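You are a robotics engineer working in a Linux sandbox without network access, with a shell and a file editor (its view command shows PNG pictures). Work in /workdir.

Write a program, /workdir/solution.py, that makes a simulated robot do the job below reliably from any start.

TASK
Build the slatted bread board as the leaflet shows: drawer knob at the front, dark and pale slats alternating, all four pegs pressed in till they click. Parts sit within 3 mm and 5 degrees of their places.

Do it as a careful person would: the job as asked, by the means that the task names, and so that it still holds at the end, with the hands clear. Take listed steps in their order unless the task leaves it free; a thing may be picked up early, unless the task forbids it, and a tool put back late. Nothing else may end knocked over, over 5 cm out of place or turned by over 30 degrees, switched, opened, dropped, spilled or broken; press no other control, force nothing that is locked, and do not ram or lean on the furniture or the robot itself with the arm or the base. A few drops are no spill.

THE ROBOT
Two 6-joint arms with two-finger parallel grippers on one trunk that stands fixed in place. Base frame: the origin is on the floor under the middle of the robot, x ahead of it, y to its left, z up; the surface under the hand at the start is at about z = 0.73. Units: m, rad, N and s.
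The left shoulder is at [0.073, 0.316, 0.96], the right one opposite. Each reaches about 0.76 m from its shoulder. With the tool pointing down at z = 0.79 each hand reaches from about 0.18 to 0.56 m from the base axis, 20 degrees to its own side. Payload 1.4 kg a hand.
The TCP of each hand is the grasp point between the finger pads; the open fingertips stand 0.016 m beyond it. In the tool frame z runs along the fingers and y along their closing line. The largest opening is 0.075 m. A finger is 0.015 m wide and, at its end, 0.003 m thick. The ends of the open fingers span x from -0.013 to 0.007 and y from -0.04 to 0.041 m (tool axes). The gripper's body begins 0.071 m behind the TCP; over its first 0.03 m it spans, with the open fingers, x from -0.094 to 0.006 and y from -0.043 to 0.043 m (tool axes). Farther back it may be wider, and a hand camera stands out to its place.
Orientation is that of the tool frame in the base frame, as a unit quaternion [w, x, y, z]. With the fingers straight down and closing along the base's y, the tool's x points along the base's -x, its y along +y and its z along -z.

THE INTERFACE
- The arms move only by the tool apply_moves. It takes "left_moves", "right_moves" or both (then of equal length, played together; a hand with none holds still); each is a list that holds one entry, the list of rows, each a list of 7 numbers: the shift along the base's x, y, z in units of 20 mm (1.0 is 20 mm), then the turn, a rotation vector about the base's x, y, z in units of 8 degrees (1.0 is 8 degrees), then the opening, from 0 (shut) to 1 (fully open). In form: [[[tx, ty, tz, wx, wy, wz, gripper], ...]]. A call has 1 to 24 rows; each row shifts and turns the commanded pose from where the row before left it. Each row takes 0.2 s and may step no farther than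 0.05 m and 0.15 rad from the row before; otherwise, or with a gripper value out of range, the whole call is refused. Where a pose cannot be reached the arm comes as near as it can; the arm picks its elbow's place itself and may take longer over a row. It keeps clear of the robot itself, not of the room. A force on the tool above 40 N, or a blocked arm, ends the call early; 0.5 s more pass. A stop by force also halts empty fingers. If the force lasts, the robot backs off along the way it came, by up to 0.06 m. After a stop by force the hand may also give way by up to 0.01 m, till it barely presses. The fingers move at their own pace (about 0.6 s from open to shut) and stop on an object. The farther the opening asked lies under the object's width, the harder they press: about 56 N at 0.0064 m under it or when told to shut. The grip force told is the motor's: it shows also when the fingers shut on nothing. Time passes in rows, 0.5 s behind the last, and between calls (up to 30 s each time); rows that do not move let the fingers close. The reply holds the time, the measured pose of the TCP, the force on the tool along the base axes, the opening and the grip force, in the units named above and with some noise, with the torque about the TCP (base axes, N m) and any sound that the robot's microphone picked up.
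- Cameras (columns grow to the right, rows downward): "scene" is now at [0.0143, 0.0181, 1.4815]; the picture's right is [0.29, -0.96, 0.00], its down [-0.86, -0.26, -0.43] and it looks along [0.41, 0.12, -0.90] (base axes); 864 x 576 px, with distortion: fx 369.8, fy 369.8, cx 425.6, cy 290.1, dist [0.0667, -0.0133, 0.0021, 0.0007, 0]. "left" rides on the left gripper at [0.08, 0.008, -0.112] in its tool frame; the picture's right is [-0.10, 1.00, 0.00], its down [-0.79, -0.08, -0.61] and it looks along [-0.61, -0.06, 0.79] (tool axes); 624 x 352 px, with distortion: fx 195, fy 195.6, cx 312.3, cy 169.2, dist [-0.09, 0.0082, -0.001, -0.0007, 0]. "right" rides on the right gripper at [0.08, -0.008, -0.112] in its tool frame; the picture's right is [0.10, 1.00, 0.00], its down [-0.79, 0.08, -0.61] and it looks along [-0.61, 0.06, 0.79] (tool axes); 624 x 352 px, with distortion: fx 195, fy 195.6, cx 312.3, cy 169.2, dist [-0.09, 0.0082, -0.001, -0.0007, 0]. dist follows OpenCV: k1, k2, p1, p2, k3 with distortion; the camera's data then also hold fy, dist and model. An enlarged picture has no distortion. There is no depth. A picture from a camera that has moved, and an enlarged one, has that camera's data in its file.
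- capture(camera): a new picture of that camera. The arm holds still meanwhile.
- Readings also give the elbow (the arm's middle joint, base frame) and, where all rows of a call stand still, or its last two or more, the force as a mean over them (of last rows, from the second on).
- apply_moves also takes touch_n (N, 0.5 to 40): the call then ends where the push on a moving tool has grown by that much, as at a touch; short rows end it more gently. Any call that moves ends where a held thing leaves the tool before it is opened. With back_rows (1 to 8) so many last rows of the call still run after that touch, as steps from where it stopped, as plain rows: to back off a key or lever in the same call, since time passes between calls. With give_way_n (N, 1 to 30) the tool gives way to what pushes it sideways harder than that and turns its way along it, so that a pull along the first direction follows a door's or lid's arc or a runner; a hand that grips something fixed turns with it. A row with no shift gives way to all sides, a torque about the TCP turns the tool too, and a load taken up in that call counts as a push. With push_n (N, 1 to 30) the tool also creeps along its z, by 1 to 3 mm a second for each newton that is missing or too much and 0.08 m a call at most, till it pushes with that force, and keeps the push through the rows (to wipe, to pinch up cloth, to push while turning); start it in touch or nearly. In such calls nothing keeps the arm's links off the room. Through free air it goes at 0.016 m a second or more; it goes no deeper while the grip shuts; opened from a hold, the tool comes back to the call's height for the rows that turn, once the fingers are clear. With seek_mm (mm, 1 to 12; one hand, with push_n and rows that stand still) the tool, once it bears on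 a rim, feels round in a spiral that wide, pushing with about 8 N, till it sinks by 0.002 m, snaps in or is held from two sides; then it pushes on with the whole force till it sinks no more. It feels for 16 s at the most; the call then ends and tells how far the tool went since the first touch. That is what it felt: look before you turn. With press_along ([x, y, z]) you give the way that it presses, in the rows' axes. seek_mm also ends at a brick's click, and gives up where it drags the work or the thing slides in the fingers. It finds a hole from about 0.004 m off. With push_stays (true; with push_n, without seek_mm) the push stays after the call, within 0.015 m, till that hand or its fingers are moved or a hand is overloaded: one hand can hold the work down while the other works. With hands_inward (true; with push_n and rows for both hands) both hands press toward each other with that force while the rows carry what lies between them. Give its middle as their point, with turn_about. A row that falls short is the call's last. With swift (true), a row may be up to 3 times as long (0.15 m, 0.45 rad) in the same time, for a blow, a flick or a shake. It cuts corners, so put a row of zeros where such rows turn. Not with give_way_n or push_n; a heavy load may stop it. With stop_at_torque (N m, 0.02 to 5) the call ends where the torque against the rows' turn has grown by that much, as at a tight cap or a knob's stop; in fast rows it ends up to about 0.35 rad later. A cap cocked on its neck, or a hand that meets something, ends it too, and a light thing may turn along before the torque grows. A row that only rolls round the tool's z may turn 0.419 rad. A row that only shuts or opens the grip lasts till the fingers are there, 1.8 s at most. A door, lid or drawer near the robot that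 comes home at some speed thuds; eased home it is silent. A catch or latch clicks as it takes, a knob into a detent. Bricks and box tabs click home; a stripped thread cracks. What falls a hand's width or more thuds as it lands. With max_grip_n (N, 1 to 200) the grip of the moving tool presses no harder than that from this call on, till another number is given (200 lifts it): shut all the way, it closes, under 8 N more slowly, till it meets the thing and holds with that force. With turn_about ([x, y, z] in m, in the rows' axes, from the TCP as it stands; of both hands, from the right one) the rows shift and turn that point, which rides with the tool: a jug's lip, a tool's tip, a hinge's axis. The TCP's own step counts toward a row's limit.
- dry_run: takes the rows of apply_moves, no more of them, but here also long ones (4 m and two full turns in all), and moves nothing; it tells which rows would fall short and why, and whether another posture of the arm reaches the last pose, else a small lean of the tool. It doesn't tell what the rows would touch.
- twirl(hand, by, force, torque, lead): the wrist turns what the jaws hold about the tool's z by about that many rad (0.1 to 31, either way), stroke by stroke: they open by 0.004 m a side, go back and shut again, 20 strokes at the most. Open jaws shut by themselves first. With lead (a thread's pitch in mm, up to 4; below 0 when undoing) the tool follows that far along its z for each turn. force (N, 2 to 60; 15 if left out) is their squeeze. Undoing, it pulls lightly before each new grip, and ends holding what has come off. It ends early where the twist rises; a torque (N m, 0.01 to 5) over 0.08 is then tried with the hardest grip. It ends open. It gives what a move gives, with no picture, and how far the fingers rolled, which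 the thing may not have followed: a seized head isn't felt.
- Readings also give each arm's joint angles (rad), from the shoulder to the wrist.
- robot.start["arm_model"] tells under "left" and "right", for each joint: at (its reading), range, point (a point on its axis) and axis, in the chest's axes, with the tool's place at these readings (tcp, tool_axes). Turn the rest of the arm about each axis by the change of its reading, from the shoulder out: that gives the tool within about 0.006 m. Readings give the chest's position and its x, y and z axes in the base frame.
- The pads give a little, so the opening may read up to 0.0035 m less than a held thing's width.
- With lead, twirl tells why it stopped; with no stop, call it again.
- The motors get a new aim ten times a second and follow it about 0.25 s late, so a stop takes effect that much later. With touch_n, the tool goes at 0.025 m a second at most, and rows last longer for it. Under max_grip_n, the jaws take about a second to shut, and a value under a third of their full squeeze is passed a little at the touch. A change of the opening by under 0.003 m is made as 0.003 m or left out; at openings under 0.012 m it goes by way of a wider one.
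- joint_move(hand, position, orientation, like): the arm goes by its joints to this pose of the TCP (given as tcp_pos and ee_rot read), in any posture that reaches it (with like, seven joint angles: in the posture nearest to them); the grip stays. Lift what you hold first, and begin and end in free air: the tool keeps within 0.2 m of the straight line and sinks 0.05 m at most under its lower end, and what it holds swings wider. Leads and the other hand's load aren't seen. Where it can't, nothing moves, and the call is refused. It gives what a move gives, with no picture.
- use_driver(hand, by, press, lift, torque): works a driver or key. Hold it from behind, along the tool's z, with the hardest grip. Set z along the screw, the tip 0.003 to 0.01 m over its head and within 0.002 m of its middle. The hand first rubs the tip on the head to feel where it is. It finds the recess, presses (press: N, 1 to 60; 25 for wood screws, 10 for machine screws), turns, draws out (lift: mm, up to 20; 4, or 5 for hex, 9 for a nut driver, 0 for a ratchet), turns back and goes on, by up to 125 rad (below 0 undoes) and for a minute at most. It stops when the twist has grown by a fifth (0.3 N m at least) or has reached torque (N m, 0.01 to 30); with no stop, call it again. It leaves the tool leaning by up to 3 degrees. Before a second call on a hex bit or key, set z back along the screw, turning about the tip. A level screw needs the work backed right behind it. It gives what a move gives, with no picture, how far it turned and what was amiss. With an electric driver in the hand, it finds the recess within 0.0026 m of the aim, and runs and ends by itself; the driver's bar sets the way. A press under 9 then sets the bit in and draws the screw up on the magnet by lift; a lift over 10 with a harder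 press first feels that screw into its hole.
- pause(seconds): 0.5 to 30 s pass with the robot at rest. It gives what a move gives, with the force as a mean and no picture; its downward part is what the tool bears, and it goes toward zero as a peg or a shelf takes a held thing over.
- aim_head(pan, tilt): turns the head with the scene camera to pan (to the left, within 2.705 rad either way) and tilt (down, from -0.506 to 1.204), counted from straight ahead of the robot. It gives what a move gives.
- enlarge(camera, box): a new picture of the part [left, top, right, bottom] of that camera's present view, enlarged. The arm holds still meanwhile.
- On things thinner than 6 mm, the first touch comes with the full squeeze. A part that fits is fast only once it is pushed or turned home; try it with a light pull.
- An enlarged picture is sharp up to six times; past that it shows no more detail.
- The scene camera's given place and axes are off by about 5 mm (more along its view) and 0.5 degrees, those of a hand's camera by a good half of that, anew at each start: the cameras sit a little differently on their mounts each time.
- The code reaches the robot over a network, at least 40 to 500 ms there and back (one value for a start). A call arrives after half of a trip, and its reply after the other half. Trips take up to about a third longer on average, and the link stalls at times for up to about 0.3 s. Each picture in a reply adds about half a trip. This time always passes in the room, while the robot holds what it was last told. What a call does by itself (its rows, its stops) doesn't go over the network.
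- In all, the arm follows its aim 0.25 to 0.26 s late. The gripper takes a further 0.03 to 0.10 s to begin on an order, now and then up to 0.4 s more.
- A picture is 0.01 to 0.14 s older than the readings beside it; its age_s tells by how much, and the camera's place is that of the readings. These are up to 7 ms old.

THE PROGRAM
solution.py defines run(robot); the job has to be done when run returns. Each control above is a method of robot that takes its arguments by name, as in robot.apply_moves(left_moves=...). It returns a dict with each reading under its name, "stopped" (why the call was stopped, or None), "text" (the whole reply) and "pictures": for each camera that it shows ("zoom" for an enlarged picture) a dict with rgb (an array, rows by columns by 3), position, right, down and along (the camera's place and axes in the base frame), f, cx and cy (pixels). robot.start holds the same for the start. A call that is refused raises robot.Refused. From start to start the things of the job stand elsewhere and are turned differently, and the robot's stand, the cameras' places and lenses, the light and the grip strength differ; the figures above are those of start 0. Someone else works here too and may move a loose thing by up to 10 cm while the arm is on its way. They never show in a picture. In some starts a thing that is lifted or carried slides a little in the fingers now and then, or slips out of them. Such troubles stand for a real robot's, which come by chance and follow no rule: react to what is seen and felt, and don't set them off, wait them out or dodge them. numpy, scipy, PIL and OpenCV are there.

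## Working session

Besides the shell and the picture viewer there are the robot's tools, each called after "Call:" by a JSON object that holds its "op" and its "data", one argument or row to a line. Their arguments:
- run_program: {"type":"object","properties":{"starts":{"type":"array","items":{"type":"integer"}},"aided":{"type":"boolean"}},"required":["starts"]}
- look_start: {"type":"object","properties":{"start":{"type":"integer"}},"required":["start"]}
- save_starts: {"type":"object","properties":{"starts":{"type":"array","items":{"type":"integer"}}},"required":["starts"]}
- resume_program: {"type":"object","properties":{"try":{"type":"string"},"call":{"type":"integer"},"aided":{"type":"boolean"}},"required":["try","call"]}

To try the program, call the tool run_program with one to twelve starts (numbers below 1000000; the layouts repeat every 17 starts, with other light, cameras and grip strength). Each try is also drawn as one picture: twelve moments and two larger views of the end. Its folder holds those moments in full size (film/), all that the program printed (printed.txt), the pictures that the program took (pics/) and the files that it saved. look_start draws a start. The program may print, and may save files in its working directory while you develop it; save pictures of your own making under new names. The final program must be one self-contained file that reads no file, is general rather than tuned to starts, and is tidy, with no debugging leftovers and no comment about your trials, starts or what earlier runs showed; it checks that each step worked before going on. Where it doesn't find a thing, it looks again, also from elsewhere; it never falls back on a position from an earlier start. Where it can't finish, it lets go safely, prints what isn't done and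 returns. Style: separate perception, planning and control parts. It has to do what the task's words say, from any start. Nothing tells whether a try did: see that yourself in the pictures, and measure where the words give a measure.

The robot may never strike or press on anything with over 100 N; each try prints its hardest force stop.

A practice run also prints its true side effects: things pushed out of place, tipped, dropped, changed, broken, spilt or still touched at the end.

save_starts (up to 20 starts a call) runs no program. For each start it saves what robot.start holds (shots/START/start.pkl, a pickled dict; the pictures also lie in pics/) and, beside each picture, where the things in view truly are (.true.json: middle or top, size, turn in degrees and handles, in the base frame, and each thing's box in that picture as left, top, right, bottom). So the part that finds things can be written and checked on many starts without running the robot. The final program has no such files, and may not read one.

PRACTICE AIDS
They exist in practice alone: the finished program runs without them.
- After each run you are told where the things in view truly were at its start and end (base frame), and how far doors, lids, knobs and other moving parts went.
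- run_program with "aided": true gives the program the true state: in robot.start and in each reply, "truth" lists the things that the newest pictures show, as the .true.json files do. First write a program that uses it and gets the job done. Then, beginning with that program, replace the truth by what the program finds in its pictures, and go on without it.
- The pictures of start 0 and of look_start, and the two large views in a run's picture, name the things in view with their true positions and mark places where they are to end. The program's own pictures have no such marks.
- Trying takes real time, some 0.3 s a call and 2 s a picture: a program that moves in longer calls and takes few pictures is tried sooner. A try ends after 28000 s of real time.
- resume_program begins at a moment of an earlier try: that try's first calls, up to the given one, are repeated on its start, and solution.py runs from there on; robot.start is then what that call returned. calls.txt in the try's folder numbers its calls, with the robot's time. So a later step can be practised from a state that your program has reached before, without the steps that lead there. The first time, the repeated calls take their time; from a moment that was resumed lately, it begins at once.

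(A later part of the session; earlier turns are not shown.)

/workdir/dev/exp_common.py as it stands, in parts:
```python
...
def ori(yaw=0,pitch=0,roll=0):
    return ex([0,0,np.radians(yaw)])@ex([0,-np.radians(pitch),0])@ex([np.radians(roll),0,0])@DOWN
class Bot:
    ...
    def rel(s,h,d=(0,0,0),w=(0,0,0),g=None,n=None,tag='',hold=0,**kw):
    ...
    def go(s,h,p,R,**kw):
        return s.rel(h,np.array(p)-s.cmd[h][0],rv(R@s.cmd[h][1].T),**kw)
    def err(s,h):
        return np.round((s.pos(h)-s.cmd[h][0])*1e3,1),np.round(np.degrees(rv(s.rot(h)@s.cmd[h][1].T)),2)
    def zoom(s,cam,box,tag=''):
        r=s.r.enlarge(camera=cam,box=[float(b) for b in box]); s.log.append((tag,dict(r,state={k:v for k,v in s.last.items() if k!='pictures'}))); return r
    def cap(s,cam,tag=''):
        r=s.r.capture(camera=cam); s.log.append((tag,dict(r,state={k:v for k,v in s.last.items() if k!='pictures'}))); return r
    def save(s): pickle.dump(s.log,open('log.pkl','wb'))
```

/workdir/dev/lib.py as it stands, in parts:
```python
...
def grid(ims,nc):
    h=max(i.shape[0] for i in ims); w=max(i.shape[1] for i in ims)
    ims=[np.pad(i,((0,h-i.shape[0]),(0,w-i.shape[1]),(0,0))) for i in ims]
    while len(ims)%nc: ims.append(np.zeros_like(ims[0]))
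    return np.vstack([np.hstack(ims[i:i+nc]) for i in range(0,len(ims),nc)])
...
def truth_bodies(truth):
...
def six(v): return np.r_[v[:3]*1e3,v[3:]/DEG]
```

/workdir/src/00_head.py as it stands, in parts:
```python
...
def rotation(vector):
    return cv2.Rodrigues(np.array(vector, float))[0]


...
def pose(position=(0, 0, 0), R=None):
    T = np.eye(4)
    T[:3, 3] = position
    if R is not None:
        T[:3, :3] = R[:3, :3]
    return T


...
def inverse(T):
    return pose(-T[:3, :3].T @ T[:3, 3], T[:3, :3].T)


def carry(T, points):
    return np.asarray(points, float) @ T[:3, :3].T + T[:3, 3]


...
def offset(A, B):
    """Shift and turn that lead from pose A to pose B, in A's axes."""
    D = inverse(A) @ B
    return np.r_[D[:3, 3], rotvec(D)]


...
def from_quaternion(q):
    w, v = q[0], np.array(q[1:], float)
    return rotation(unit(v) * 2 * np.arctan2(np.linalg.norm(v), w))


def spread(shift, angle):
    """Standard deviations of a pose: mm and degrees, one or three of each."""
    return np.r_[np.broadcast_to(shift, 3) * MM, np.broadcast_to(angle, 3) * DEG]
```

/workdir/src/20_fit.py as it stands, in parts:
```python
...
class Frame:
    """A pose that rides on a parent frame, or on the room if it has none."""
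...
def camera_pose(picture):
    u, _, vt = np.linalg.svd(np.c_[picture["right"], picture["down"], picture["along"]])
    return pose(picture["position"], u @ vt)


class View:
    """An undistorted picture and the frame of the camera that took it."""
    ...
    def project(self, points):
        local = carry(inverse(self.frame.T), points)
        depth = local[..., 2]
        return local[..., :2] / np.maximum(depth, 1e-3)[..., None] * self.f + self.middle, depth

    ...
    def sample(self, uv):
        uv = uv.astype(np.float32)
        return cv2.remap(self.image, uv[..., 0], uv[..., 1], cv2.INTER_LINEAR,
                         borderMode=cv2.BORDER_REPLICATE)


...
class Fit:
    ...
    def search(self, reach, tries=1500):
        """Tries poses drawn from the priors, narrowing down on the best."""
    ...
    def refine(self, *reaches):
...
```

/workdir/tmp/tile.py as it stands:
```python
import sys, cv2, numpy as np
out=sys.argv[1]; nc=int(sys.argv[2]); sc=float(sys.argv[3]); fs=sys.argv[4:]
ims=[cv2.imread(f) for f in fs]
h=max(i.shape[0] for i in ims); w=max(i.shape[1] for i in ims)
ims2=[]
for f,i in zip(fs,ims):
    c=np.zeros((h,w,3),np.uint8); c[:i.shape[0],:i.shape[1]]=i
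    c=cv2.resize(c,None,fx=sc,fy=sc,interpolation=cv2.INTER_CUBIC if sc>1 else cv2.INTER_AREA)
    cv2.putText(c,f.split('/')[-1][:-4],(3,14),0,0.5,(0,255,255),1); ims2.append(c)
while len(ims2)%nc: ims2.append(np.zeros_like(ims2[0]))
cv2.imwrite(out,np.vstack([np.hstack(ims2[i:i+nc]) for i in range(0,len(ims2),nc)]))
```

View /workdir/tmp/a.png

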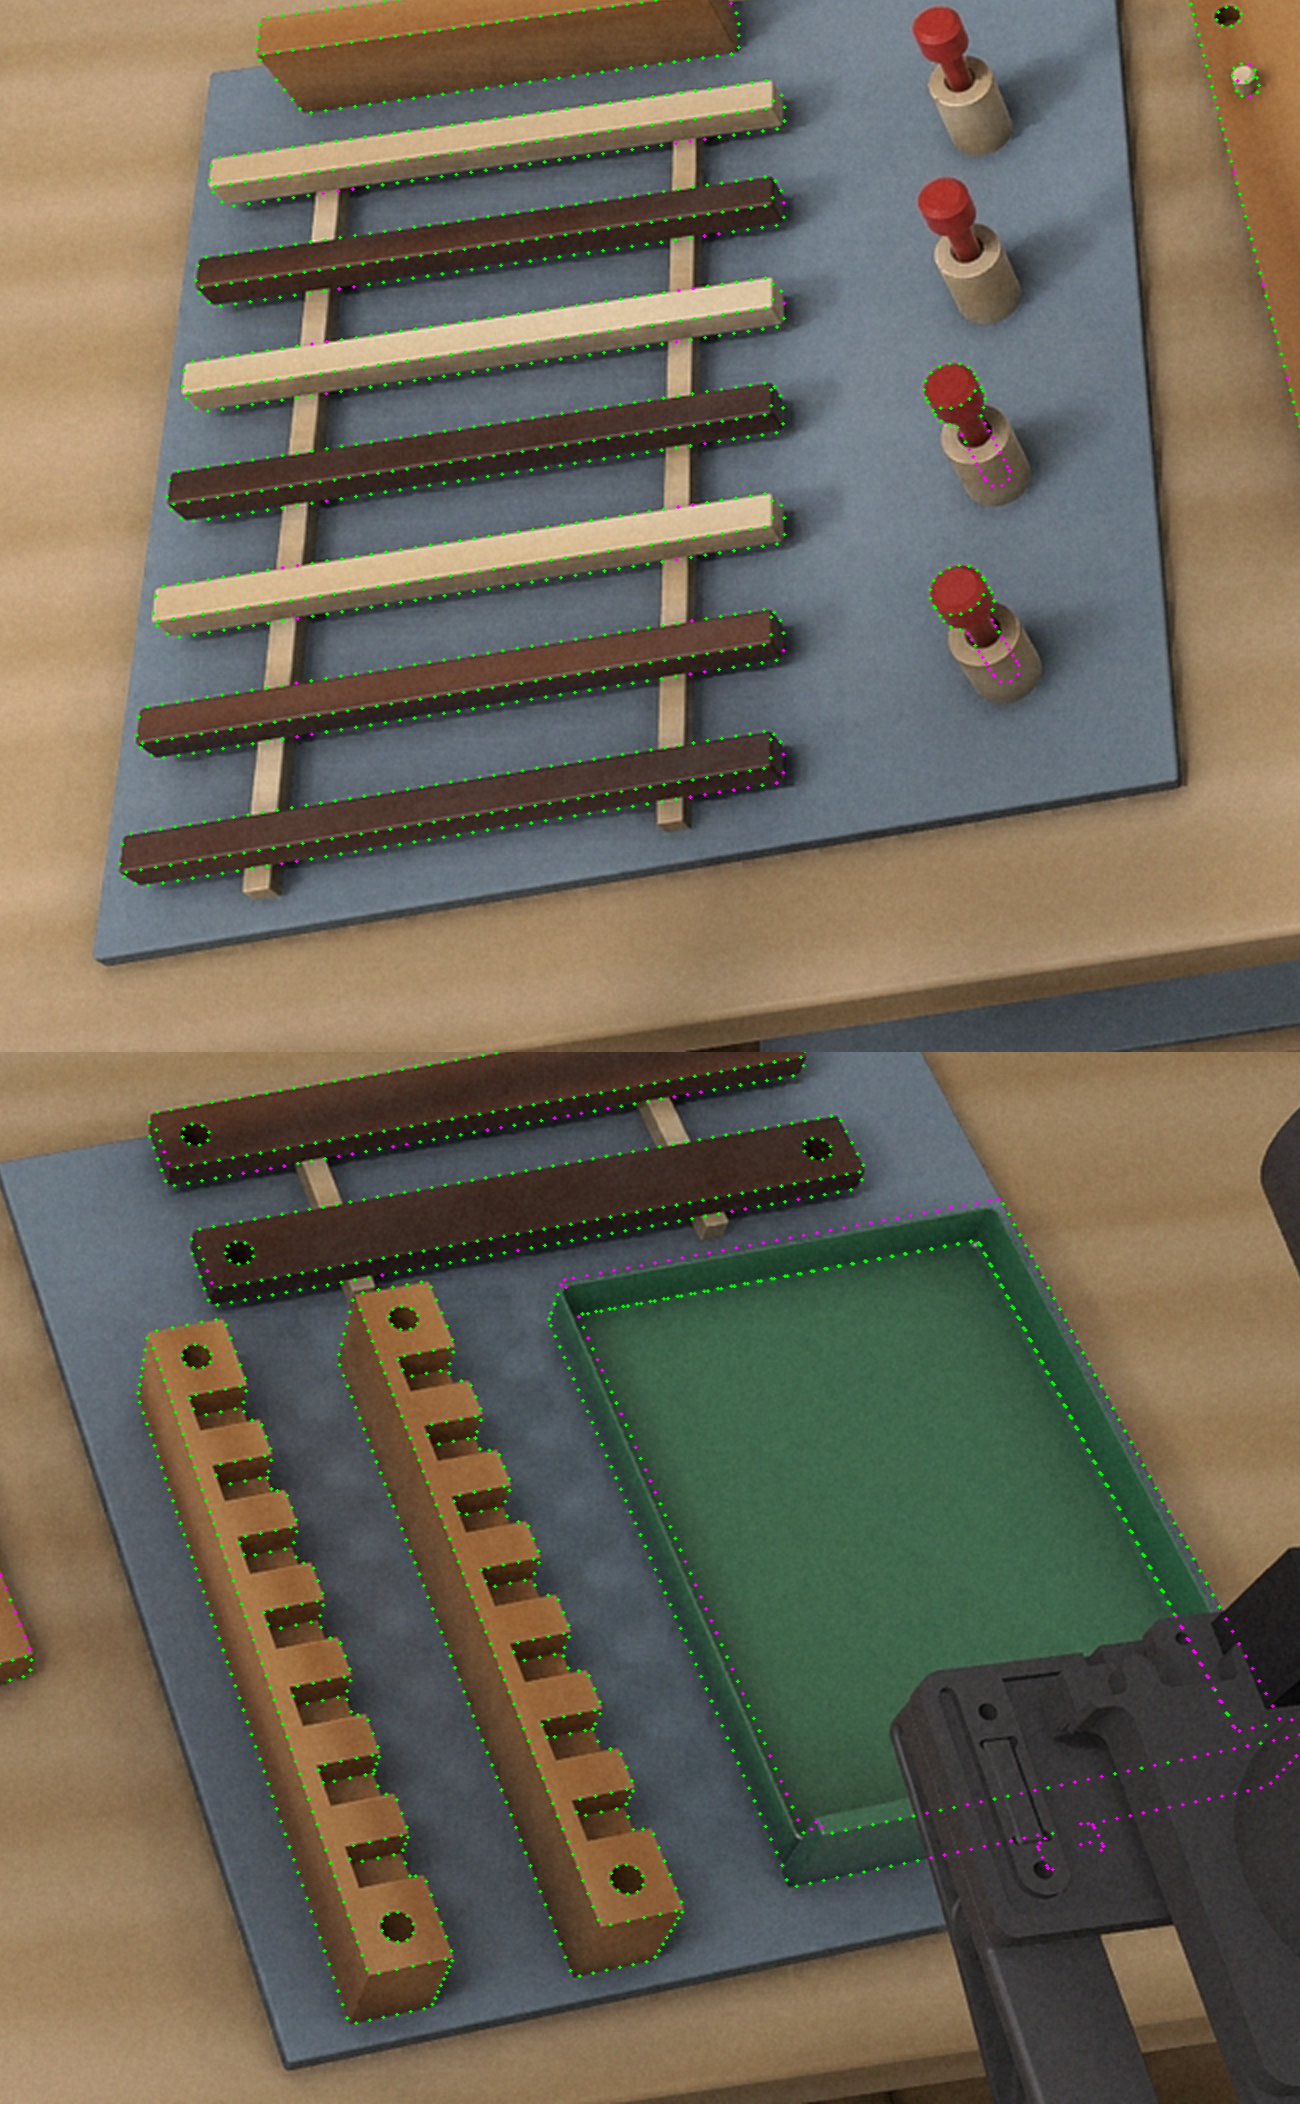

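```bash
cd /workdir/dev; cat > t2.py <<'E'
from lib import *
def fk(m,q):
    T=pose(m['tcp'],np.array(m['tool_axes']).T)
    for i in reversed(range(7)):
        if i==2: continue
        R=rotation(np.array(m['axis'][i])*(q[i]-m['at'][i])); p=np.array(m['point'][i])
        T=pose(p-R@p,R)@T
    return pose((0,0,0.96))@T
if __name__=='__main__':
  for s in (13,4):
    L=pickle.load(open(f'/workdir/runs/005_start{s}/log.pkl','rb'))
    am=L[0][1]['arm_model']
    for t,r in L:
        if t.startswith('cal'):
            h=t[4:]; st=r['state']; q=st[h+'_joint angles']
            Tr=pose(st[h+'_tcp_pos'],from_quaternion(st[h+'_ee_rot']))
            C=camera_pose(r['pictures']['zoom'])
            print(h,np.array(q),six(offset(Tr,fk(am[h],q))),six(offset(np.eye(4),inverse(Tr)@C)),st[h+'_width'])
    for h in am:
        m=am[h]; P=np.array(m['point']); print(h,np.linalg.norm(np.diff(P,axis=0),axis=1)*1e3, carry(inverse(pose(m['tcp'],np.array(m['tool_axes']).T)),P[4:])*1e3)
E
python3 t2.py
```

```text
left [0.61 0.85 0.   0.94 1.35 1.56 0.61] [-0.04  0.36  0.21  0.01 -0.01  0.  ] [  80.46    8.16 -110.05  -28.35  -31.53   91.79] 0.075
left [ 0.75  1.3   0.    0.35  1.49  1.57 -0.29] [ 0.21  0.15  0.34  0.04  0.06 -0.15] [  80.72    8.5  -110.22  -28.29  -31.3    91.65] 0.0302
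left [0.69 0.71 0.   1.44 0.71 2.01 0.97] [ 0.13  0.06  0.38 -0.1   0.13  0.01] [  80.65    7.75 -110.03  -28.34  -31.19   91.82] 0.0123
left [-0.    0.32  0.    2.03  0.78  1.58  1.57] [-0.31 -0.58 -0.19  0.04  0.03 -0.05] [  80.9     7.36 -110.18  -28.46  -31.32   91.81] 0.0302
left [ 0.28  0.29  0.    2.07  0.78  1.57 -1.11] [ 0.09 -0.27  0.2   0.01  0.05  0.04] [  80.87    8.13 -110.28  -28.42  -31.45   91.77] 0.0
left [0.35 0.53 0.   1.77 0.49 1.14 0.38] [-0.15 -0.43 -0.1   0.03  0.02  0.1 ] [  80.48    8.37 -110.39  -28.35  -31.29   91.79] 0.022
right [0.54 0.73 0.   1.15 1.26 1.56 0.54] [-0.03  0.07  0.35 -0.09 -0.01 -0.06] [  79.67   -8.09 -111.92  -30.59  -27.65   81.1 ] 0.075
right [ 0.7   1.03  0.    0.87  1.24  1.57 -0.35] [-0.07 -0.04 -0.2   0.03 -0.06  0.01] [  79.87   -8.28 -112.15  -30.63  -27.74   81.16] 0.0302
right [0.62 0.61 0.   1.61 0.61 1.99 0.89] [ 0.53 -0.31  0.26  0.05  0.03 -0.1 ] [  79.48   -7.87 -111.71  -30.52  -27.69   81.07] 0.0123
right [-0.13  0.33  0.    2.02  0.79  1.58  1.44] [-0.46  0.41 -0.11 -0.08 -0.09  0.18] [  79.75   -7.12 -111.75  -30.59  -27.9    81.16] 0.0302
right [ 0.15  0.26  0.    2.11  0.77  1.57 -1.24] [-0.23 -0.13  0.05 -0.06 -0.04  0.02] [  80.17   -8.86 -112.11  -30.64  -27.59   81.02] 0.0
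right [0.25 0.5  0.   1.81 0.53 1.11 0.27] [-0.25  0.32 -0.03 -0.08  0.05  0.03] [  80.18   -7.8  -111.63  -30.55  -27.62   81.34] 0.022
left [ 45.51   0.   264.03 252.2   83.93  52.95] [[ -43.62    0.64 -240.3 ]
 [ -78.69   18.91 -166.27]
 [ -44.01    0.05 -131.  ]]
right [ 45.55   0.   263.98 252.2   83.91  52.98] [[ -43.86    0.29 -240.35]
 [ -81.3    12.97 -166.34]
 [ -43.97    0.01 -131.05]]
left [0.17 0.48 0.   1.54 1.12 1.57 0.17] [-0.21  0.22 -0.08 -0.07 -0.09  0.  ] [  79.8     8.09 -110.69  -28.61  -31.48   91.76] 0.075
left [ 0.38  0.65  0.    1.56  0.93  1.57 -0.66] [ 0.01 -0.2  -0.34 -0.08 -0.02 -0.04] [  80.33    7.23 -111.05  -28.56  -31.32   91.69] 0.03
left [0.24 0.35 0.   2.02 0.32 1.85 0.52] [-0.51 -0.24 -0.04  0.   -0.05 -0.02] [  80.42    8.45 -110.88  -28.42  -31.35   91.69] 0.012
left [-0.58  0.52  0.    1.74  0.88  1.57  0.99] [ 0.08  0.22 -0.16 -0.06  0.    0.06] [  79.15    7.69 -110.89  -28.38  -31.36   91.69] 0.03
left [-0.38  0.33  0.    2.03  0.79  1.57 -1.77] [0.03 0.1  0.15 0.01 0.01 0.04] [  80.68    7.79 -110.93  -28.46  -31.37   91.72] 0.0
left [-0.17  0.53  0.    1.75  0.79  1.02 -0.2 ] [-0.14  0.04 -0.22 -0.11 -0.03 -0.02] [  80.48    7.99 -111.2   -28.5   -31.35   91.62] 0.022
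right [0.81 0.99 0.   0.61 1.53 1.57 0.81] [-0.17 -0.23 -0.17  0.02 -0.03  0.06] [  79.89   -7.02 -111.84  -30.46  -27.74   81.08] 0.075
right [0.82 1.03 0.   0.57 1.52 1.57 0.7 ] [-0.32 -0.04 -0.89 -0.19 -0.09  0.01] [  80.01   -7.65 -112.34  -30.7   -27.73   81.06] 0.0305
right [0.85 0.43 0.   1.6  0.89 2.05 2.05] [ 0.13 -0.62  0.21  0.03 -0.02 -0.02] [  80.82   -7.83 -112.05  -30.64  -27.71   81.12] 0.0125
right [0.84 0.43 0.   1.61 0.89 2.05 2.05] [ 0.32 -0.18  0.23 -0.02 -0.03 -0.05] [  80.6    -7.34 -112.05  -30.69  -27.71   81.06] 0.0305
right [ 0.68  0.9   0.    0.83  1.53  1.06 -0.92] [-0.13  0.3   0.09 -0.09  0.11  0.03] [  79.2    -7.25 -111.47  -30.49  -27.52   81.3 ] 0.0
right [ 0.78  0.72  0.    1.47 -0.08  1.21  0.79] [-0.3   0.46 -0.29  0.02 -0.04  0.04] [  80.53   -7.18 -110.81  -30.34  -28.05   81.11] 0.022
left [ 45.53   0.   263.95 252.29  83.93  52.97] [[ -44.08   -0.37 -240.27]
 [ -82.9     7.16 -166.24]
 [ -44.03    0.06 -130.97]]
right [ 45.51   0.   264.   252.31  83.8   53.05] [[ -43.71    0.29 -240.26]
 [ -70.65   29.11 -166.32]
 [ -43.94   -0.04 -130.96]]
```

```bash
cd /workdir/dev; cat > t3.py <<'E'
from lib import *
L=pickle.load(open('/workdir/runs/005_start11/log.pkl','rb'))
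C=[r for t,r in L if t.startswith('cal')]
ims=[]
for k in (6,8):
    p=C[k]['pictures']['zoom']; print(p['f'],p['cx'],p['cy'],C[k]['state']['right_width'])
    im=(255*(p['rgb'][170:350,130:490,::-1]/255.)**0.5).astype(np.uint8)
    im=cv2.resize(im,None,fx=4,fy=4,interpolation=cv2.INTER_CUBIC)
    for x in range(140,490,20): cv2.putText(im,str(x),((x-130)*4-12,12),0,0.4,(0,0,255)); cv2.line(im,((x-130)*4+2,14),((x-130)*4+2,24),(0,0,255))
    for y in range(180,350,20): cv2.putText(im,str(y),(0,(y-170)*4+5),0,0.4,(0,0,255)); cv2.line(im,(28,(y-170)*4+2),(40,(y-170)*4+2),(0,0,255))
    ims.append(im)
cv2.imwrite('/workdir/tmp/a.png',np.vstack(ims))
E
python3 t3.py
```

```text
186.5 310.3 210.4 0.0749
186.5 310.3 210.4 0.0117
```

View /workdir/tmp/a.png

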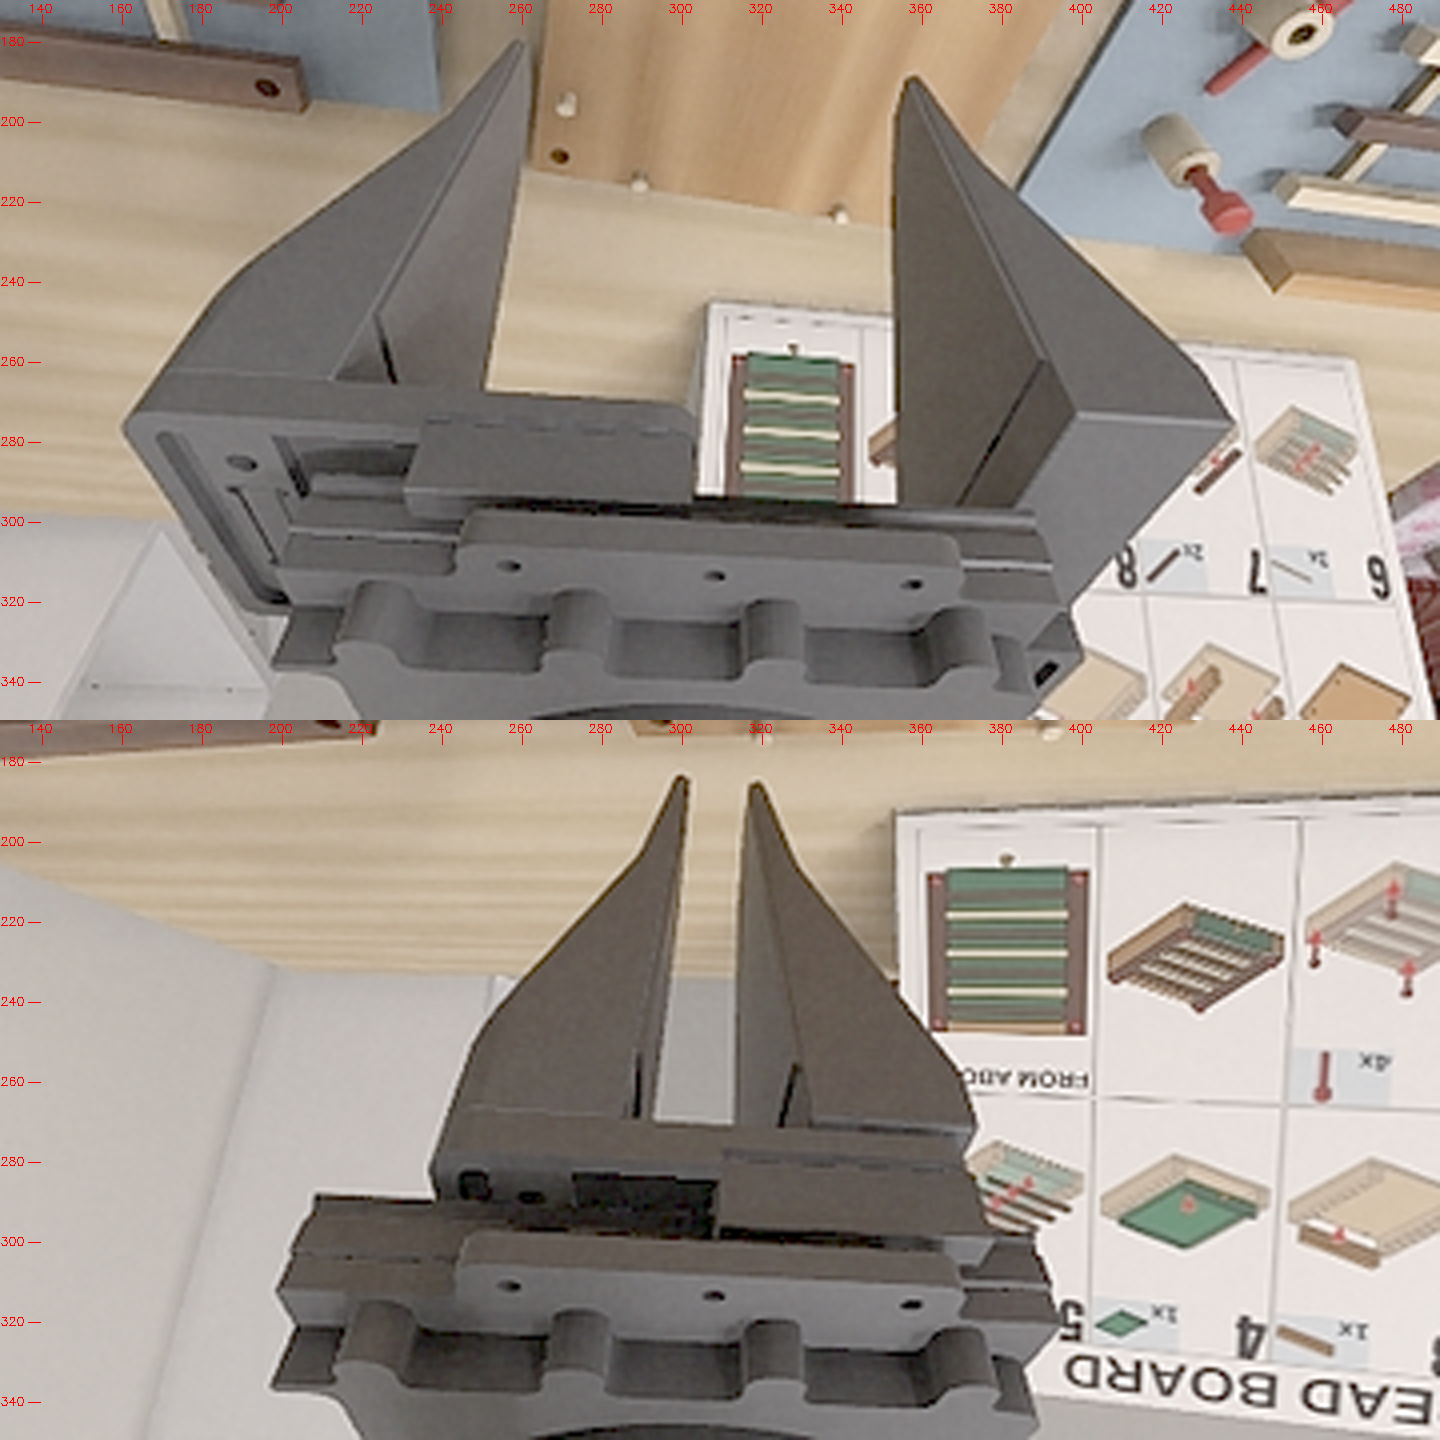

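```bash
cd /workdir/dev; cat > t4.py <<'E'
from lib import *
L=pickle.load(open('/workdir/runs/005_start11/log.pkl','rb'))
C=[r for t,r in L if t.startswith('cal')]
r=C[6]; st=r['state']; Tr=pose(st['right_tcp_pos'],from_quaternion(st['right_ee_rot'])); M=inverse(Tr)@camera_pose(r['pictures']['zoom'])
def ray(u): return M[:3,:3]@np.r_[(np.array(u)-[310.3,210.4])/186.5,1]
def tri(a,b,sg):
    o1=M[:3,3]-[0,sg*0.03745,0]; o2=M[:3,3]-[0,sg*0.00585,0]
    t=np.linalg.lstsq(np.c_[ray(a),-ray(b)],o2-o1,rcond=None)[0]
    return (o1+t[0]*ray(a))*1e3
for n,a,b,sg in [('tip',(259.5,180),(300,183.5),-1),('k1',(240,199),(290,203),-1),('knee',(186,241),(251,246),-1),('ob',(161,277),(237,282),-1),('ib',(212,264),(285,269),-1),('far',(251,266),(293,269),-1),('slot',(224,248),(289.5,253),-1),
  ('tip',(358,189),(318.5,185.5),1),('k1',(372,209),(329,206),1),('ib',(399,273),(332,269),1),('ob',(438,276),(373,272),1),('knee',(430,263),(369,258),1),('slot',(391,259),(329,255),1)]:
    print(n,tri(a,b,sg))
E
python3 t4.py
cd /workdir; cat dev/exp_common.py > solution.py; cat >> solution.py <<'E'
def run(robot):
    b=Bot(robot)
    tr=robot.start['truth']
    b.go('left',[0.36,0.10,0.86],ori(),g=0.3)
    b.go('right',[0.33,-0.12,0.90],ori(90,50))
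    b.zoom('right',[150,0,474,183],'side')
    b.go('left',[0.36,0.10,0.86],ori(-90),g=0.3)
    b.zoom('right',[150,0,474,183],'side')
    b.go('left',[0.36,0.12,0.80],ori(0),g=0.3)
    b.zoom('right',[120,0,504,216],'side')
    b.go('left',[0.16,0.42,0.97],ori(),g=0.3)
    # grasp a rail and show its underside to the left camera
    t=[t for t in tr if t['name']=='notched rail'][0]; x,y,z=t['centre']
    h='right'
    b.go(h,[x,y,0.88],ori(),g=0.7); b.go(h,[x,y,0.81],ori()); b.zoom(h,[60,0,564,283],'pre')
    b.go(h,[x,y,0.762],ori()); b.zoom(h,[60,0,564,283],'pre')
    r=b.rel(h,g=0); print(r['right_width'],r['right_finger_force'],b.err(h))
    b.zoom(h,[60,0,564,283],'held')
    b.go(h,[x,y,0.84],ori()); print(b.err(h),b.last['right_wrist_force']); b.zoom(h,[60,0,564,283],'held')
    b.go(h,[0.36,-0.02,0.95],ori(0,0,0)); b.go(h,[0.36,0.0,1.0],ori(0,0,80)); print(b.err(h))
    b.go('left',[0.33,0.25,1.05],ori(-90,65),g=1); b.zoom('left',[120,0,504,216],'under'); b.zoom('left',[230,40,400,136],'under')
    b.cap('scene')
    b.save()
E
```

```text
tip [ 5.36 -3.44 16.64]
k1 [  8.6   -8.67 -14.98]
knee [  5.61 -25.08 -49.43]
ob [  3.12 -26.72 -67.72]
ib [  7.53  -6.67 -63.  ]
far [-43.51  -3.83 -27.54]
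slot [  6.06  -5.55 -52.67]
tip [ 5.69 -0.57 14.79]
k1 [ 1.34  6.91 -4.76]
ib [  7.05   2.86 -61.79]
ob [  6.39  22.26 -61.75]
knee [  6.33  22.25 -54.33]
slot [  6.33   2.26 -53.32]
```

Call:
{"op": "run_program", "data": {
  "starts": [2],
  "aided": true
}}

```text
start 2: the program ran to its end; ended at 38 s after 23 calls; force stops 0; side effects: crumb rail is still touched; picture: runs/006_start2/film.png
truly, at the start (base frame, m): bread board base middle [0.447, 0.026, 0.741], turned -90.0 degrees; notched rail middle [0.348, -0.138, 0.755], turned -90.0 degrees; notched rail middle [0.332, -0.212, 0.755], turned -90.0 degrees; back rail middle [0.548, 0.37, 0.755], turned -90.0 degrees; crumb drawer middle [0.332, -0.344, 0.755], turned -90.0 degrees; dark slat middle [0.258, 0.37, 0.752], turned -90.0 degrees; pale slat middle [0.422, 0.37, 0.752], turned -90.0 degrees; dark slat middle [0.299, 0.37, 0.752], turned -90.0 degrees; pale slat middle [0.34, 0.37, 0.752], turned -90.0 degrees; dark slat middle [0.381, 0.37, 0.752], turned -90.0 degrees; pale slat middle [0.504, 0.37, 0.752], turned -90.0 degrees; dark slat middle [0.463, 0.37, 0.752], turned -90.0 degrees; keeper strip middle [0.478, -0.274, 0.75], turned 0.0 degrees; keeper strip middle [0.528, -0.273, 0.75], turned 0.0 degrees; locking peg middle [0.262, 0.207, 0.744], turned -62.0 degrees; locking peg middle [0.35, 0.21, 0.769], turned -90.0 degrees
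truly, at the end (base frame, m): bread board base middle [0.447, 0.026, 0.741], turned -90.0 degrees; notched rail middle [0.36, 0.006, 0.996], turned -97.0 degrees; notched rail middle [0.332, -0.212, 0.755], turned -90.0 degrees; back rail middle [0.548, 0.37, 0.755], turned -90.0 degrees; crumb drawer middle [0.332, -0.344, 0.755], turned -90.0 degrees; dark slat middle [0.258, 0.37, 0.752], turned -90.0 degrees; pale slat middle [0.422, 0.37, 0.752], turned -90.0 degrees; dark slat middle [0.299, 0.37, 0.752], turned -90.0 degrees; pale slat middle [0.34, 0.37, 0.752], turned -90.0 degrees; dark slat middle [0.381, 0.37, 0.752], turned -90.0 degrees; pale slat middle [0.504, 0.37, 0.752], turned -90.0 degrees; dark slat middle [0.463, 0.37, 0.752], turned -90.0 degrees; keeper strip middle [0.478, -0.274, 0.75], turned 0.0 degrees; keeper strip middle [0.528, -0.273, 0.75], turned 0.0 degrees; locking peg middle [0.262, 0.207, 0.744], turned -62.0 degrees; locking peg middle [0.35, 0.21, 0.769], turned -90.0 degrees
0.0237 59.1 (array([1. , 0.3, 2.4]), array([ 0.  , -0.34,  0.  ]))
(array([-1.2,  0.1,  0.8]), array([ 0.  , -0.34,  0.11])) [0.4, 0.0, -1.4]
(array([ 0.7,  0.2, -0.3]), array([-0.39, -0.23, -0.79]))
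```

```bash
cd /workdir; D=$(ls -d runs/* | tail -1); python3 tmp/tile.py tmp/a.png 3 1 $D/pics/*zoom.png
```

```text
(no output)
```

View /workdir/tmp/a.png

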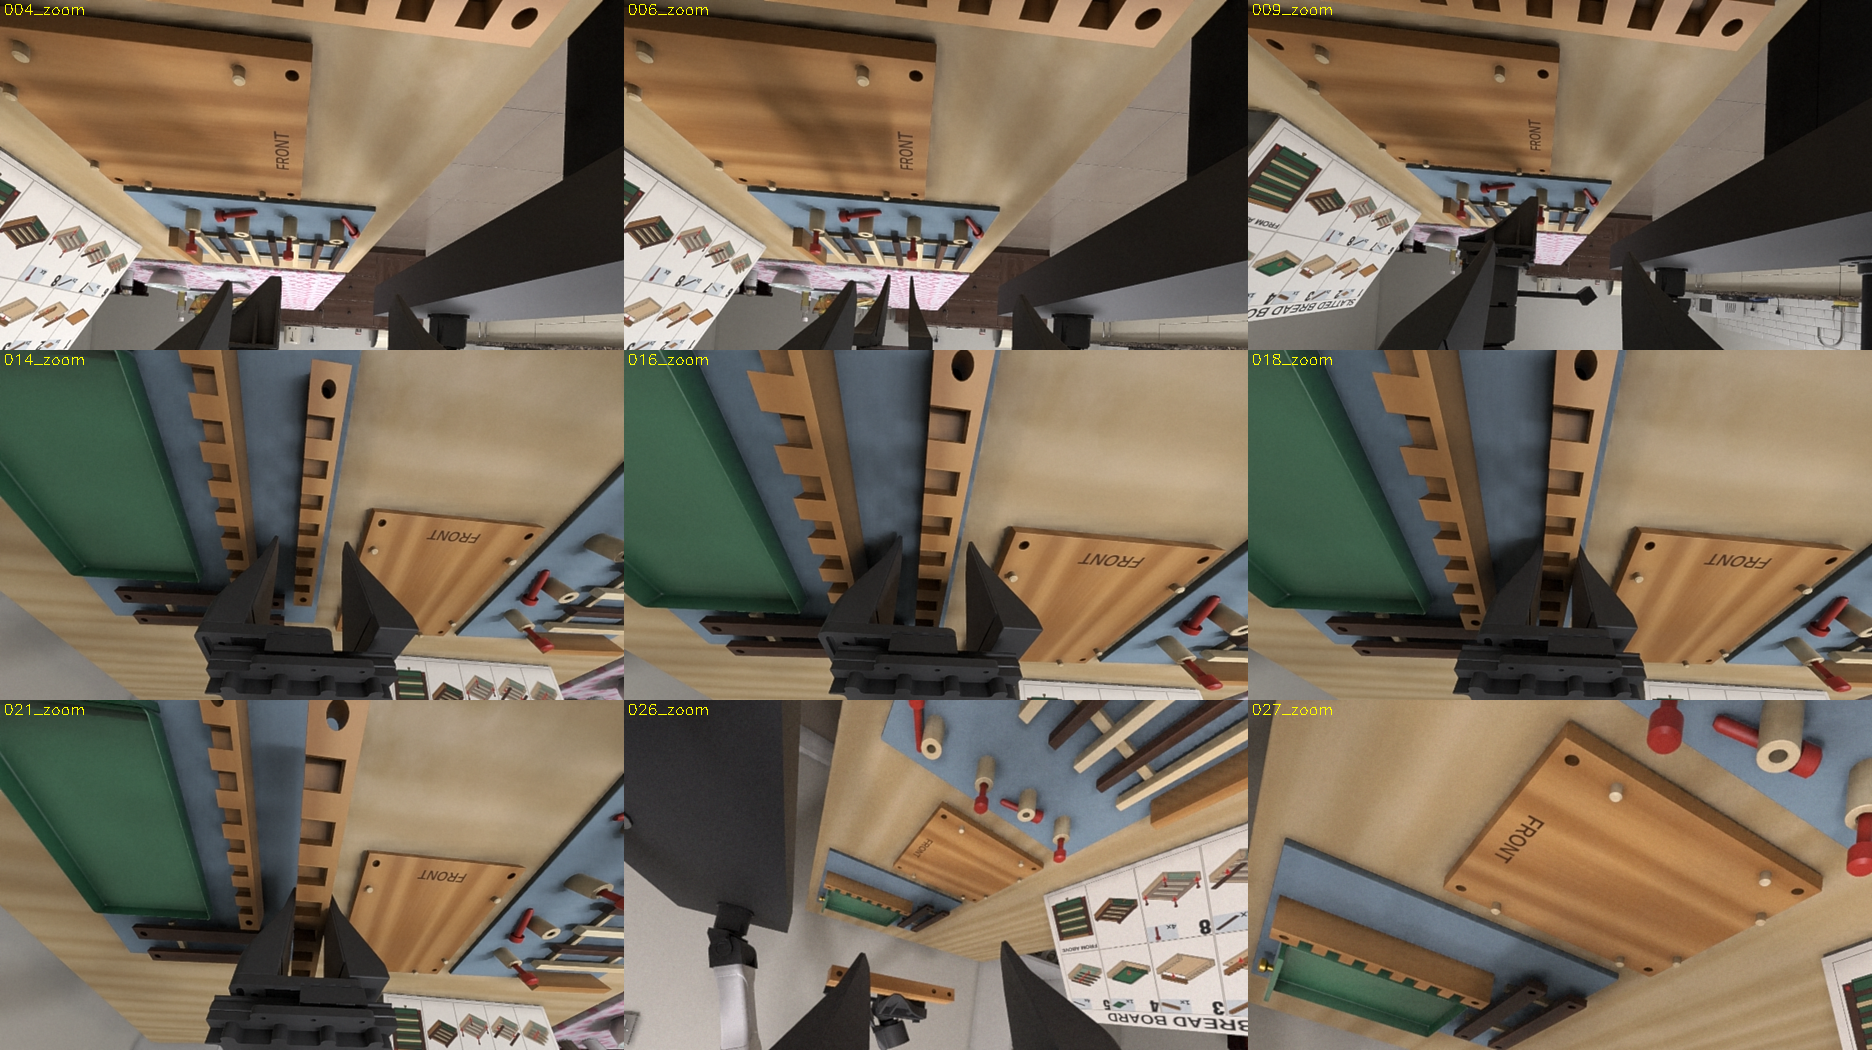

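```bash
cd /workdir/dev; cat > t3.py <<'E'
from lib import *
L=pickle.load(open('/workdir/runs/006_start2/log.pkl','rb'))
C=[r for t,r in L if t in('side','under')]
def crop(k,x0,y0,w,h,s):
    im=(255*(C[k]['pictures']['zoom']['rgb'][y0:y0+h,x0:x0+w,::-1]/255.)**0.6).astype(np.uint8)
    return cv2.resize(im,None,fx=s,fy=s,interpolation=cv2.INTER_CUBIC)
cv2.imwrite('/workdir/tmp/a.png',grid([crop(0,200,260,120,90,5),crop(1,200,260,120,90,5),crop(2,190,185,170,130,3.5),crop(3,190,240,150,90,4)],2))
for k in range(3):
    p=C[k]['pictures']['zoom']; st=C[k]['state']; v=View(p,Frame(camera_pose(p))); T=pose(st['left_tcp_pos'],from_quaternion(st['left_ee_rot']))
    uv,d=v.project(T[:3,3]); print(uv,d,p['f']/d/1000)
E
python3 t3.py
```

```text
[276.54 291.61] 0.35672477842362504 0.9029369964805004
[276.54 290.  ] 0.3573006313856981 0.9014817543165777
[286.34 209.6 ] 0.3790754233287758 0.692738130301432
```

View /workdir/tmp/a.png

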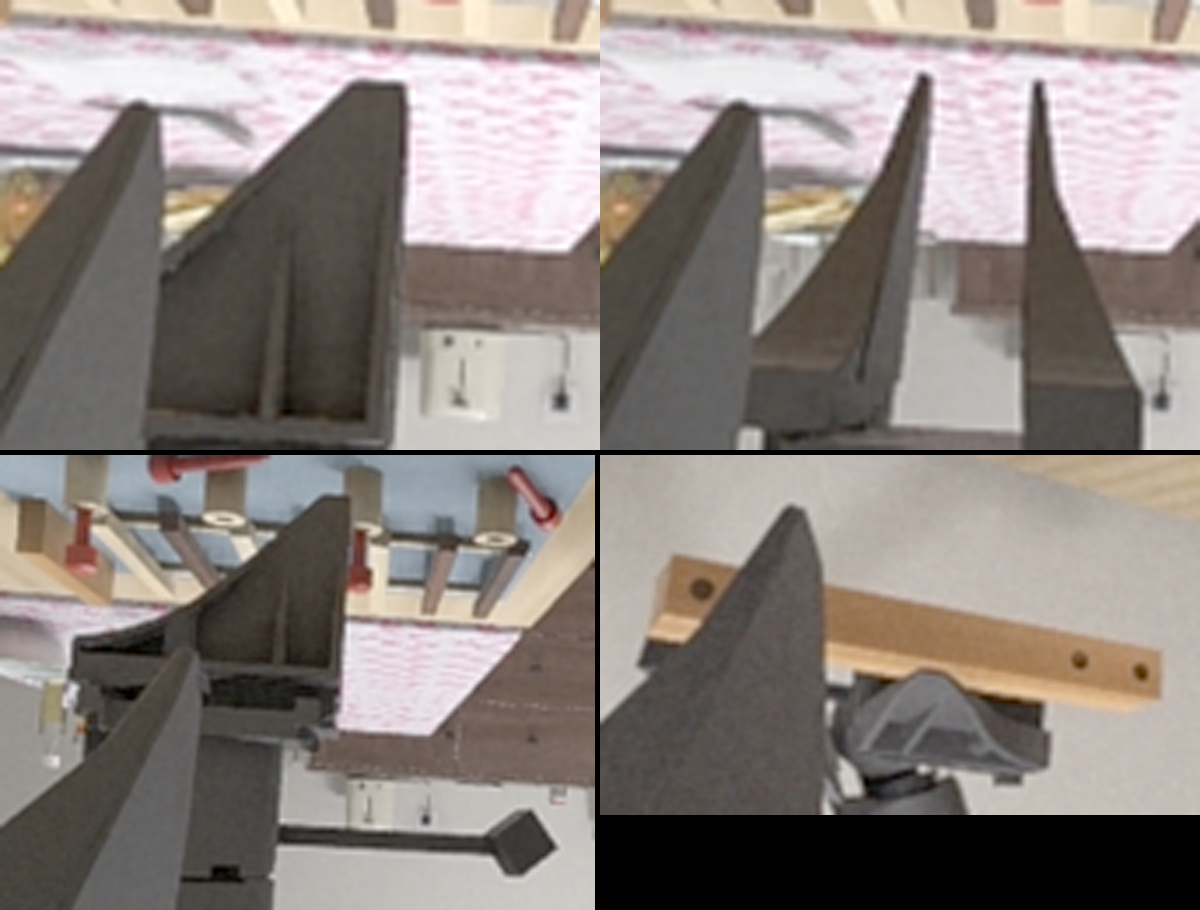

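```bash
cd /workdir/dev; cat >> lib.py <<'E'
def undist(p):
    K=np.array([[p['f'],0,p['cx']],[0,p['fy'],p['cy']],[0,0,1]]); K2=K.copy(); K2[1,1]=p['f']
    return dict(p,rgb=cv2.undistort(p['rgb'],K,np.array(p['dist'],float),None,K2))
E
cat > t5.py <<'E'
from lib import *
def feat(rgb):
    l=np.log(np.asarray(rgb,np.float32)+8); return np.stack([l.mean(-1),l[...,0]-l[...,2],l[...,1]-0.5*(l[...,0]+l[...,2])],-1)
for s in range(17):
    d=pickle.load(open(f'/workdir/shots/{s}/start.pkl','rb')); p=undist(d['pictures']['scene'])
    tr=json.load(open(f'/workdir/shots/{s}/pics/000_scene.true.json'))['things']
    B=truth_bodies(tr); cam=Frame(camera_pose(p)); v=View(p,cam)
    f=Fit([v],B,{cam:spread(5,0.5)}).search(15*MM).refine(5*MM,4*MM)
    X,Y=np.meshgrid(np.arange(0.1,0.8,0.001),np.arange(-0.6,0.8,0.001),indexing='ij')
    o=v.sample(v.project(np.stack([X,Y,X*0+0.738],-1))[0]); F=feat(o)
    blue=((F[...,1]<-0.17)&(F[...,0]>4.2)).astype(np.uint8)
    base=B[0].T[:3,3]; out=[]
    mat=np.median(F[blue>0],0)
    blue=cv2.morphologyEx(blue,cv2.MORPH_OPEN,np.ones((3,3)))
    blue[(X<base[0]-0.25)|(X>base[0]+0.16)|(abs(Y-base[1])>0.5)]=0
    for side in (1,-1):
        ij=np.argwhere((blue>0)&((Y-base[1])*side>0))
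        (ci,cj),(w,h),a=cv2.minAreaRect(ij.astype(np.float32))
        if a>45: w,h,a=h,w,a-90
        if a<-45: w,h,a=h,w,a+90
        out.append(np.array([ci+100,cj-600,w,h,a]).round(0))
    c={}
    for b in B:
        P={'base':[(x,y,12) for x in range(-70,70,10) for y in range(-70,70,10)],'drawer':[(x,y,2) for x in range(-50,50,10) for y in range(-70,70,10)],'keeper':[(0,y,9) for y in range(-80,80,5)],'dark':[(0,y,12) for y in range(-80,80,5)],'pale':[(0,y,12) for y in range(-80,80,5)],'peg':[(0,0,62)]}.get(b.kind)
        if P: c.setdefault(b.kind,[]).append(feat(v.sample(v.project(carry(b.T,np.array(P)*MM))[0][None])[0]))
    P=[(base[0]+x,base[1]+y,0.73) for x in (0.15,0.17,-0.2,-0.22) for y in np.arange(-0.1,0.1,0.01)]
    c['table']=[feat(v.sample(v.project(np.array(P))[0][None])[0])]
    print(s,*out,mat,*[f'{k[:4]}{np.median(np.vstack(c[k]),0)-mat}' for k in ('base','table','pale','dark','drawer','peg') if k in c])
E
python3 t5.py
```

```text
0 [398. 469. 320. 312.   0.] [ 385. -132.  315.  314.   -2.] [ 4.76 -0.22  0.01] base[0.08 0.95 0.05] tabl[0.32 0.58 0.03] pale[0.62 0.46 0.03] dark[-0.4   0.55 -0.08] draw[-0.43  0.09  0.28] peg[-0.29  1.19 -0.42]
1 [398. 368. 321. 311.  -0.] [ 406. -216.  323.  314.   -2.] [ 4.72 -0.23  0.02] base[-0.1   0.98  0.04] tabl[0.17 0.61 0.03] pale[0.59 0.44 0.03] dark[-0.39  0.55 -0.08] draw[-0.33  0.03  0.31] peg[-0.2   1.17 -0.42]
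2 [389. 324. 304. 298.   4.] [ 253. -300.  116.  192.  -43.] [ 4.72 -0.17  0.01] base[0.05 0.99 0.05] tabl[0.26 0.61 0.04] pale[0.45 0.5  0.02] dark[-0.54  0.59 -0.08] draw[-0.29  0.06  0.31] peg[-0.25  1.25 -0.44]
3 [408. 312. 232. 288.   1.] [ 448. -279.  312.  306.   -0.] [ 4.84 -0.17  0.01] base[-0.14  1.    0.05] tabl[0.19 0.6  0.03] pale[0.52 0.42 0.03] dark[-0.44  0.56 -0.08] draw[-0.51  0.11  0.26] peg[-0.24  1.16 -0.41]
4 [448. 469. 324. 315.   0.] [ 445. -123.  327.  332.   -1.] [ 4.83 -0.24  0.02] base[-0.1   0.98  0.04] tabl[0.22 0.62 0.04] pale[0.54 0.48 0.03] dark[-0.47  0.6  -0.08] draw[-0.59  0.12  0.26] peg[-0.29  1.25 -0.44]
5 [448. 319. 322. 312.   0.] [ 438. -289.  327.  315.    4.] [ 4.74 -0.25  0.01] base[-0.02  0.96  0.05] tabl[0.32 0.57 0.04] pale[0.64 0.42 0.03] dark[-0.33  0.51 -0.08] draw[-0.28  0.05  0.3 ] peg[-0.12  1.1  -0.41]
6 [446. 319. 316. 309.   0.] [ 442. -285.  320.  311.   -4.] [ 4.86 -0.2   0.01] base[-0.11  0.99  0.05] tabl[0.23 0.57 0.03] pale[0.57 0.43 0.03] dark[-0.4   0.59 -0.08] draw[-0.38  0.06  0.29] peg[-0.41  0.7  -0.23]
7 [456. 432. 320. 310.   0.] [ 445. -179.  321.  312.    0.] [ 4.78 -0.21 -0.  ] base[0.02 0.97 0.05] tabl[0.28 0.6  0.04] pale[0.55 0.46 0.03] dark[-0.49  0.58 -0.08] draw[-0.54  0.12  0.26] peg[-0.23  1.21 -0.43]
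8 [398. 368. 323. 314.   0.] [ 396. -236.  325.  316.   -4.] [ 4.83 -0.26  0.01] base[-0.02  0.95  0.05] tabl[0.15 0.57 0.03] pale[0.61 0.41 0.03] dark[-0.34  0.55 -0.08] draw[-0.38  0.06  0.28] peg[-0.15  1.18 -0.43]
9 [400. 369. 325. 320.   0.] [ 399. -229.  322.  314.    0.] [ 4.75 -0.25  0.01] base[-0.06  0.97  0.05] tabl[0.16 0.6  0.03] pale[0.61 0.46 0.03] dark[-0.36  0.53 -0.08] draw[-0.26  0.03  0.31] peg[-0.16  1.15 -0.42]
10 [447. 318. 316. 309.   0.] [ 423. -268.  317.  308.    0.] [ 4.8  -0.18  0.01] base[-0.16  1.01  0.05] tabl[0.19 0.6  0.04] pale[0.51 0.48 0.03] dark[-0.48  0.6  -0.08] draw[-0.49  0.09  0.28]
11 [397. 269. 319. 312.  -0.] [ 370. -332.  322.  311.    0.] [ 4.68 -0.21 -0.01] base[-0.14  0.99  0.04] tabl[0.24 0.57 0.03] pale[0.6  0.47 0.03] dark[-0.41  0.58 -0.08] draw[-0.28  0.05  0.31] peg[-0.47  0.66 -0.22]
12 [394. 368. 307. 306.   0.] [ 373. -225.  316.  309.    1.] [ 4.82 -0.18  0.  ] base[-0.2   1.01  0.04] tabl[0.18 0.61 0.03] pale[0.48 0.47 0.03] dark[-0.51  0.58 -0.08] draw[-0.53  0.1   0.27] peg[-0.24  1.18 -0.42]
13 [499. 278. 313. 310.   2.] [ 486. -328.  318.  306.    3.] [ 4.78 -0.18  0.01] base[0.   0.99 0.06] tabl[0.19 0.6  0.03] pale[0.48 0.49 0.03] dark[-0.57  0.64 -0.08] draw[-0.45  0.11  0.28] peg[-0.3   1.27 -0.42]
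14 [395. 376. 321. 311.  -1.] [ 397. -218.  320.  312.   -1.] [ 4.91 -0.2   0.01] base[-0.14  0.98  0.04] tabl[0.15 0.59 0.03] pale[0.52 0.43 0.03] dark[-0.45  0.58 -0.08] draw[-0.46  0.07  0.28] peg[-0.26  1.22 -0.43]
15 [397. 327. 324. 313.   1.] [ 376. -275.  323.  314.   -2.] [ 4.69 -0.23  0.02] base[0.07 0.97 0.04] tabl[0.3  0.6  0.04] pale[0.69 0.46 0.02] dark[-0.27  0.54 -0.08] draw[-0.15  0.03  0.31] peg[-0.15  1.22 -0.44]
16 [405. 432. 319. 310.  -1.] [ 378. -173.  302.  313.    5.] [ 4.79 -0.21  0.01] base[-0.15  0.97  0.05] tabl[0.24 0.58 0.04] pale[0.57 0.4  0.04] dark[-0.38  0.54 -0.08] draw[-0.5   0.08  0.27]
```

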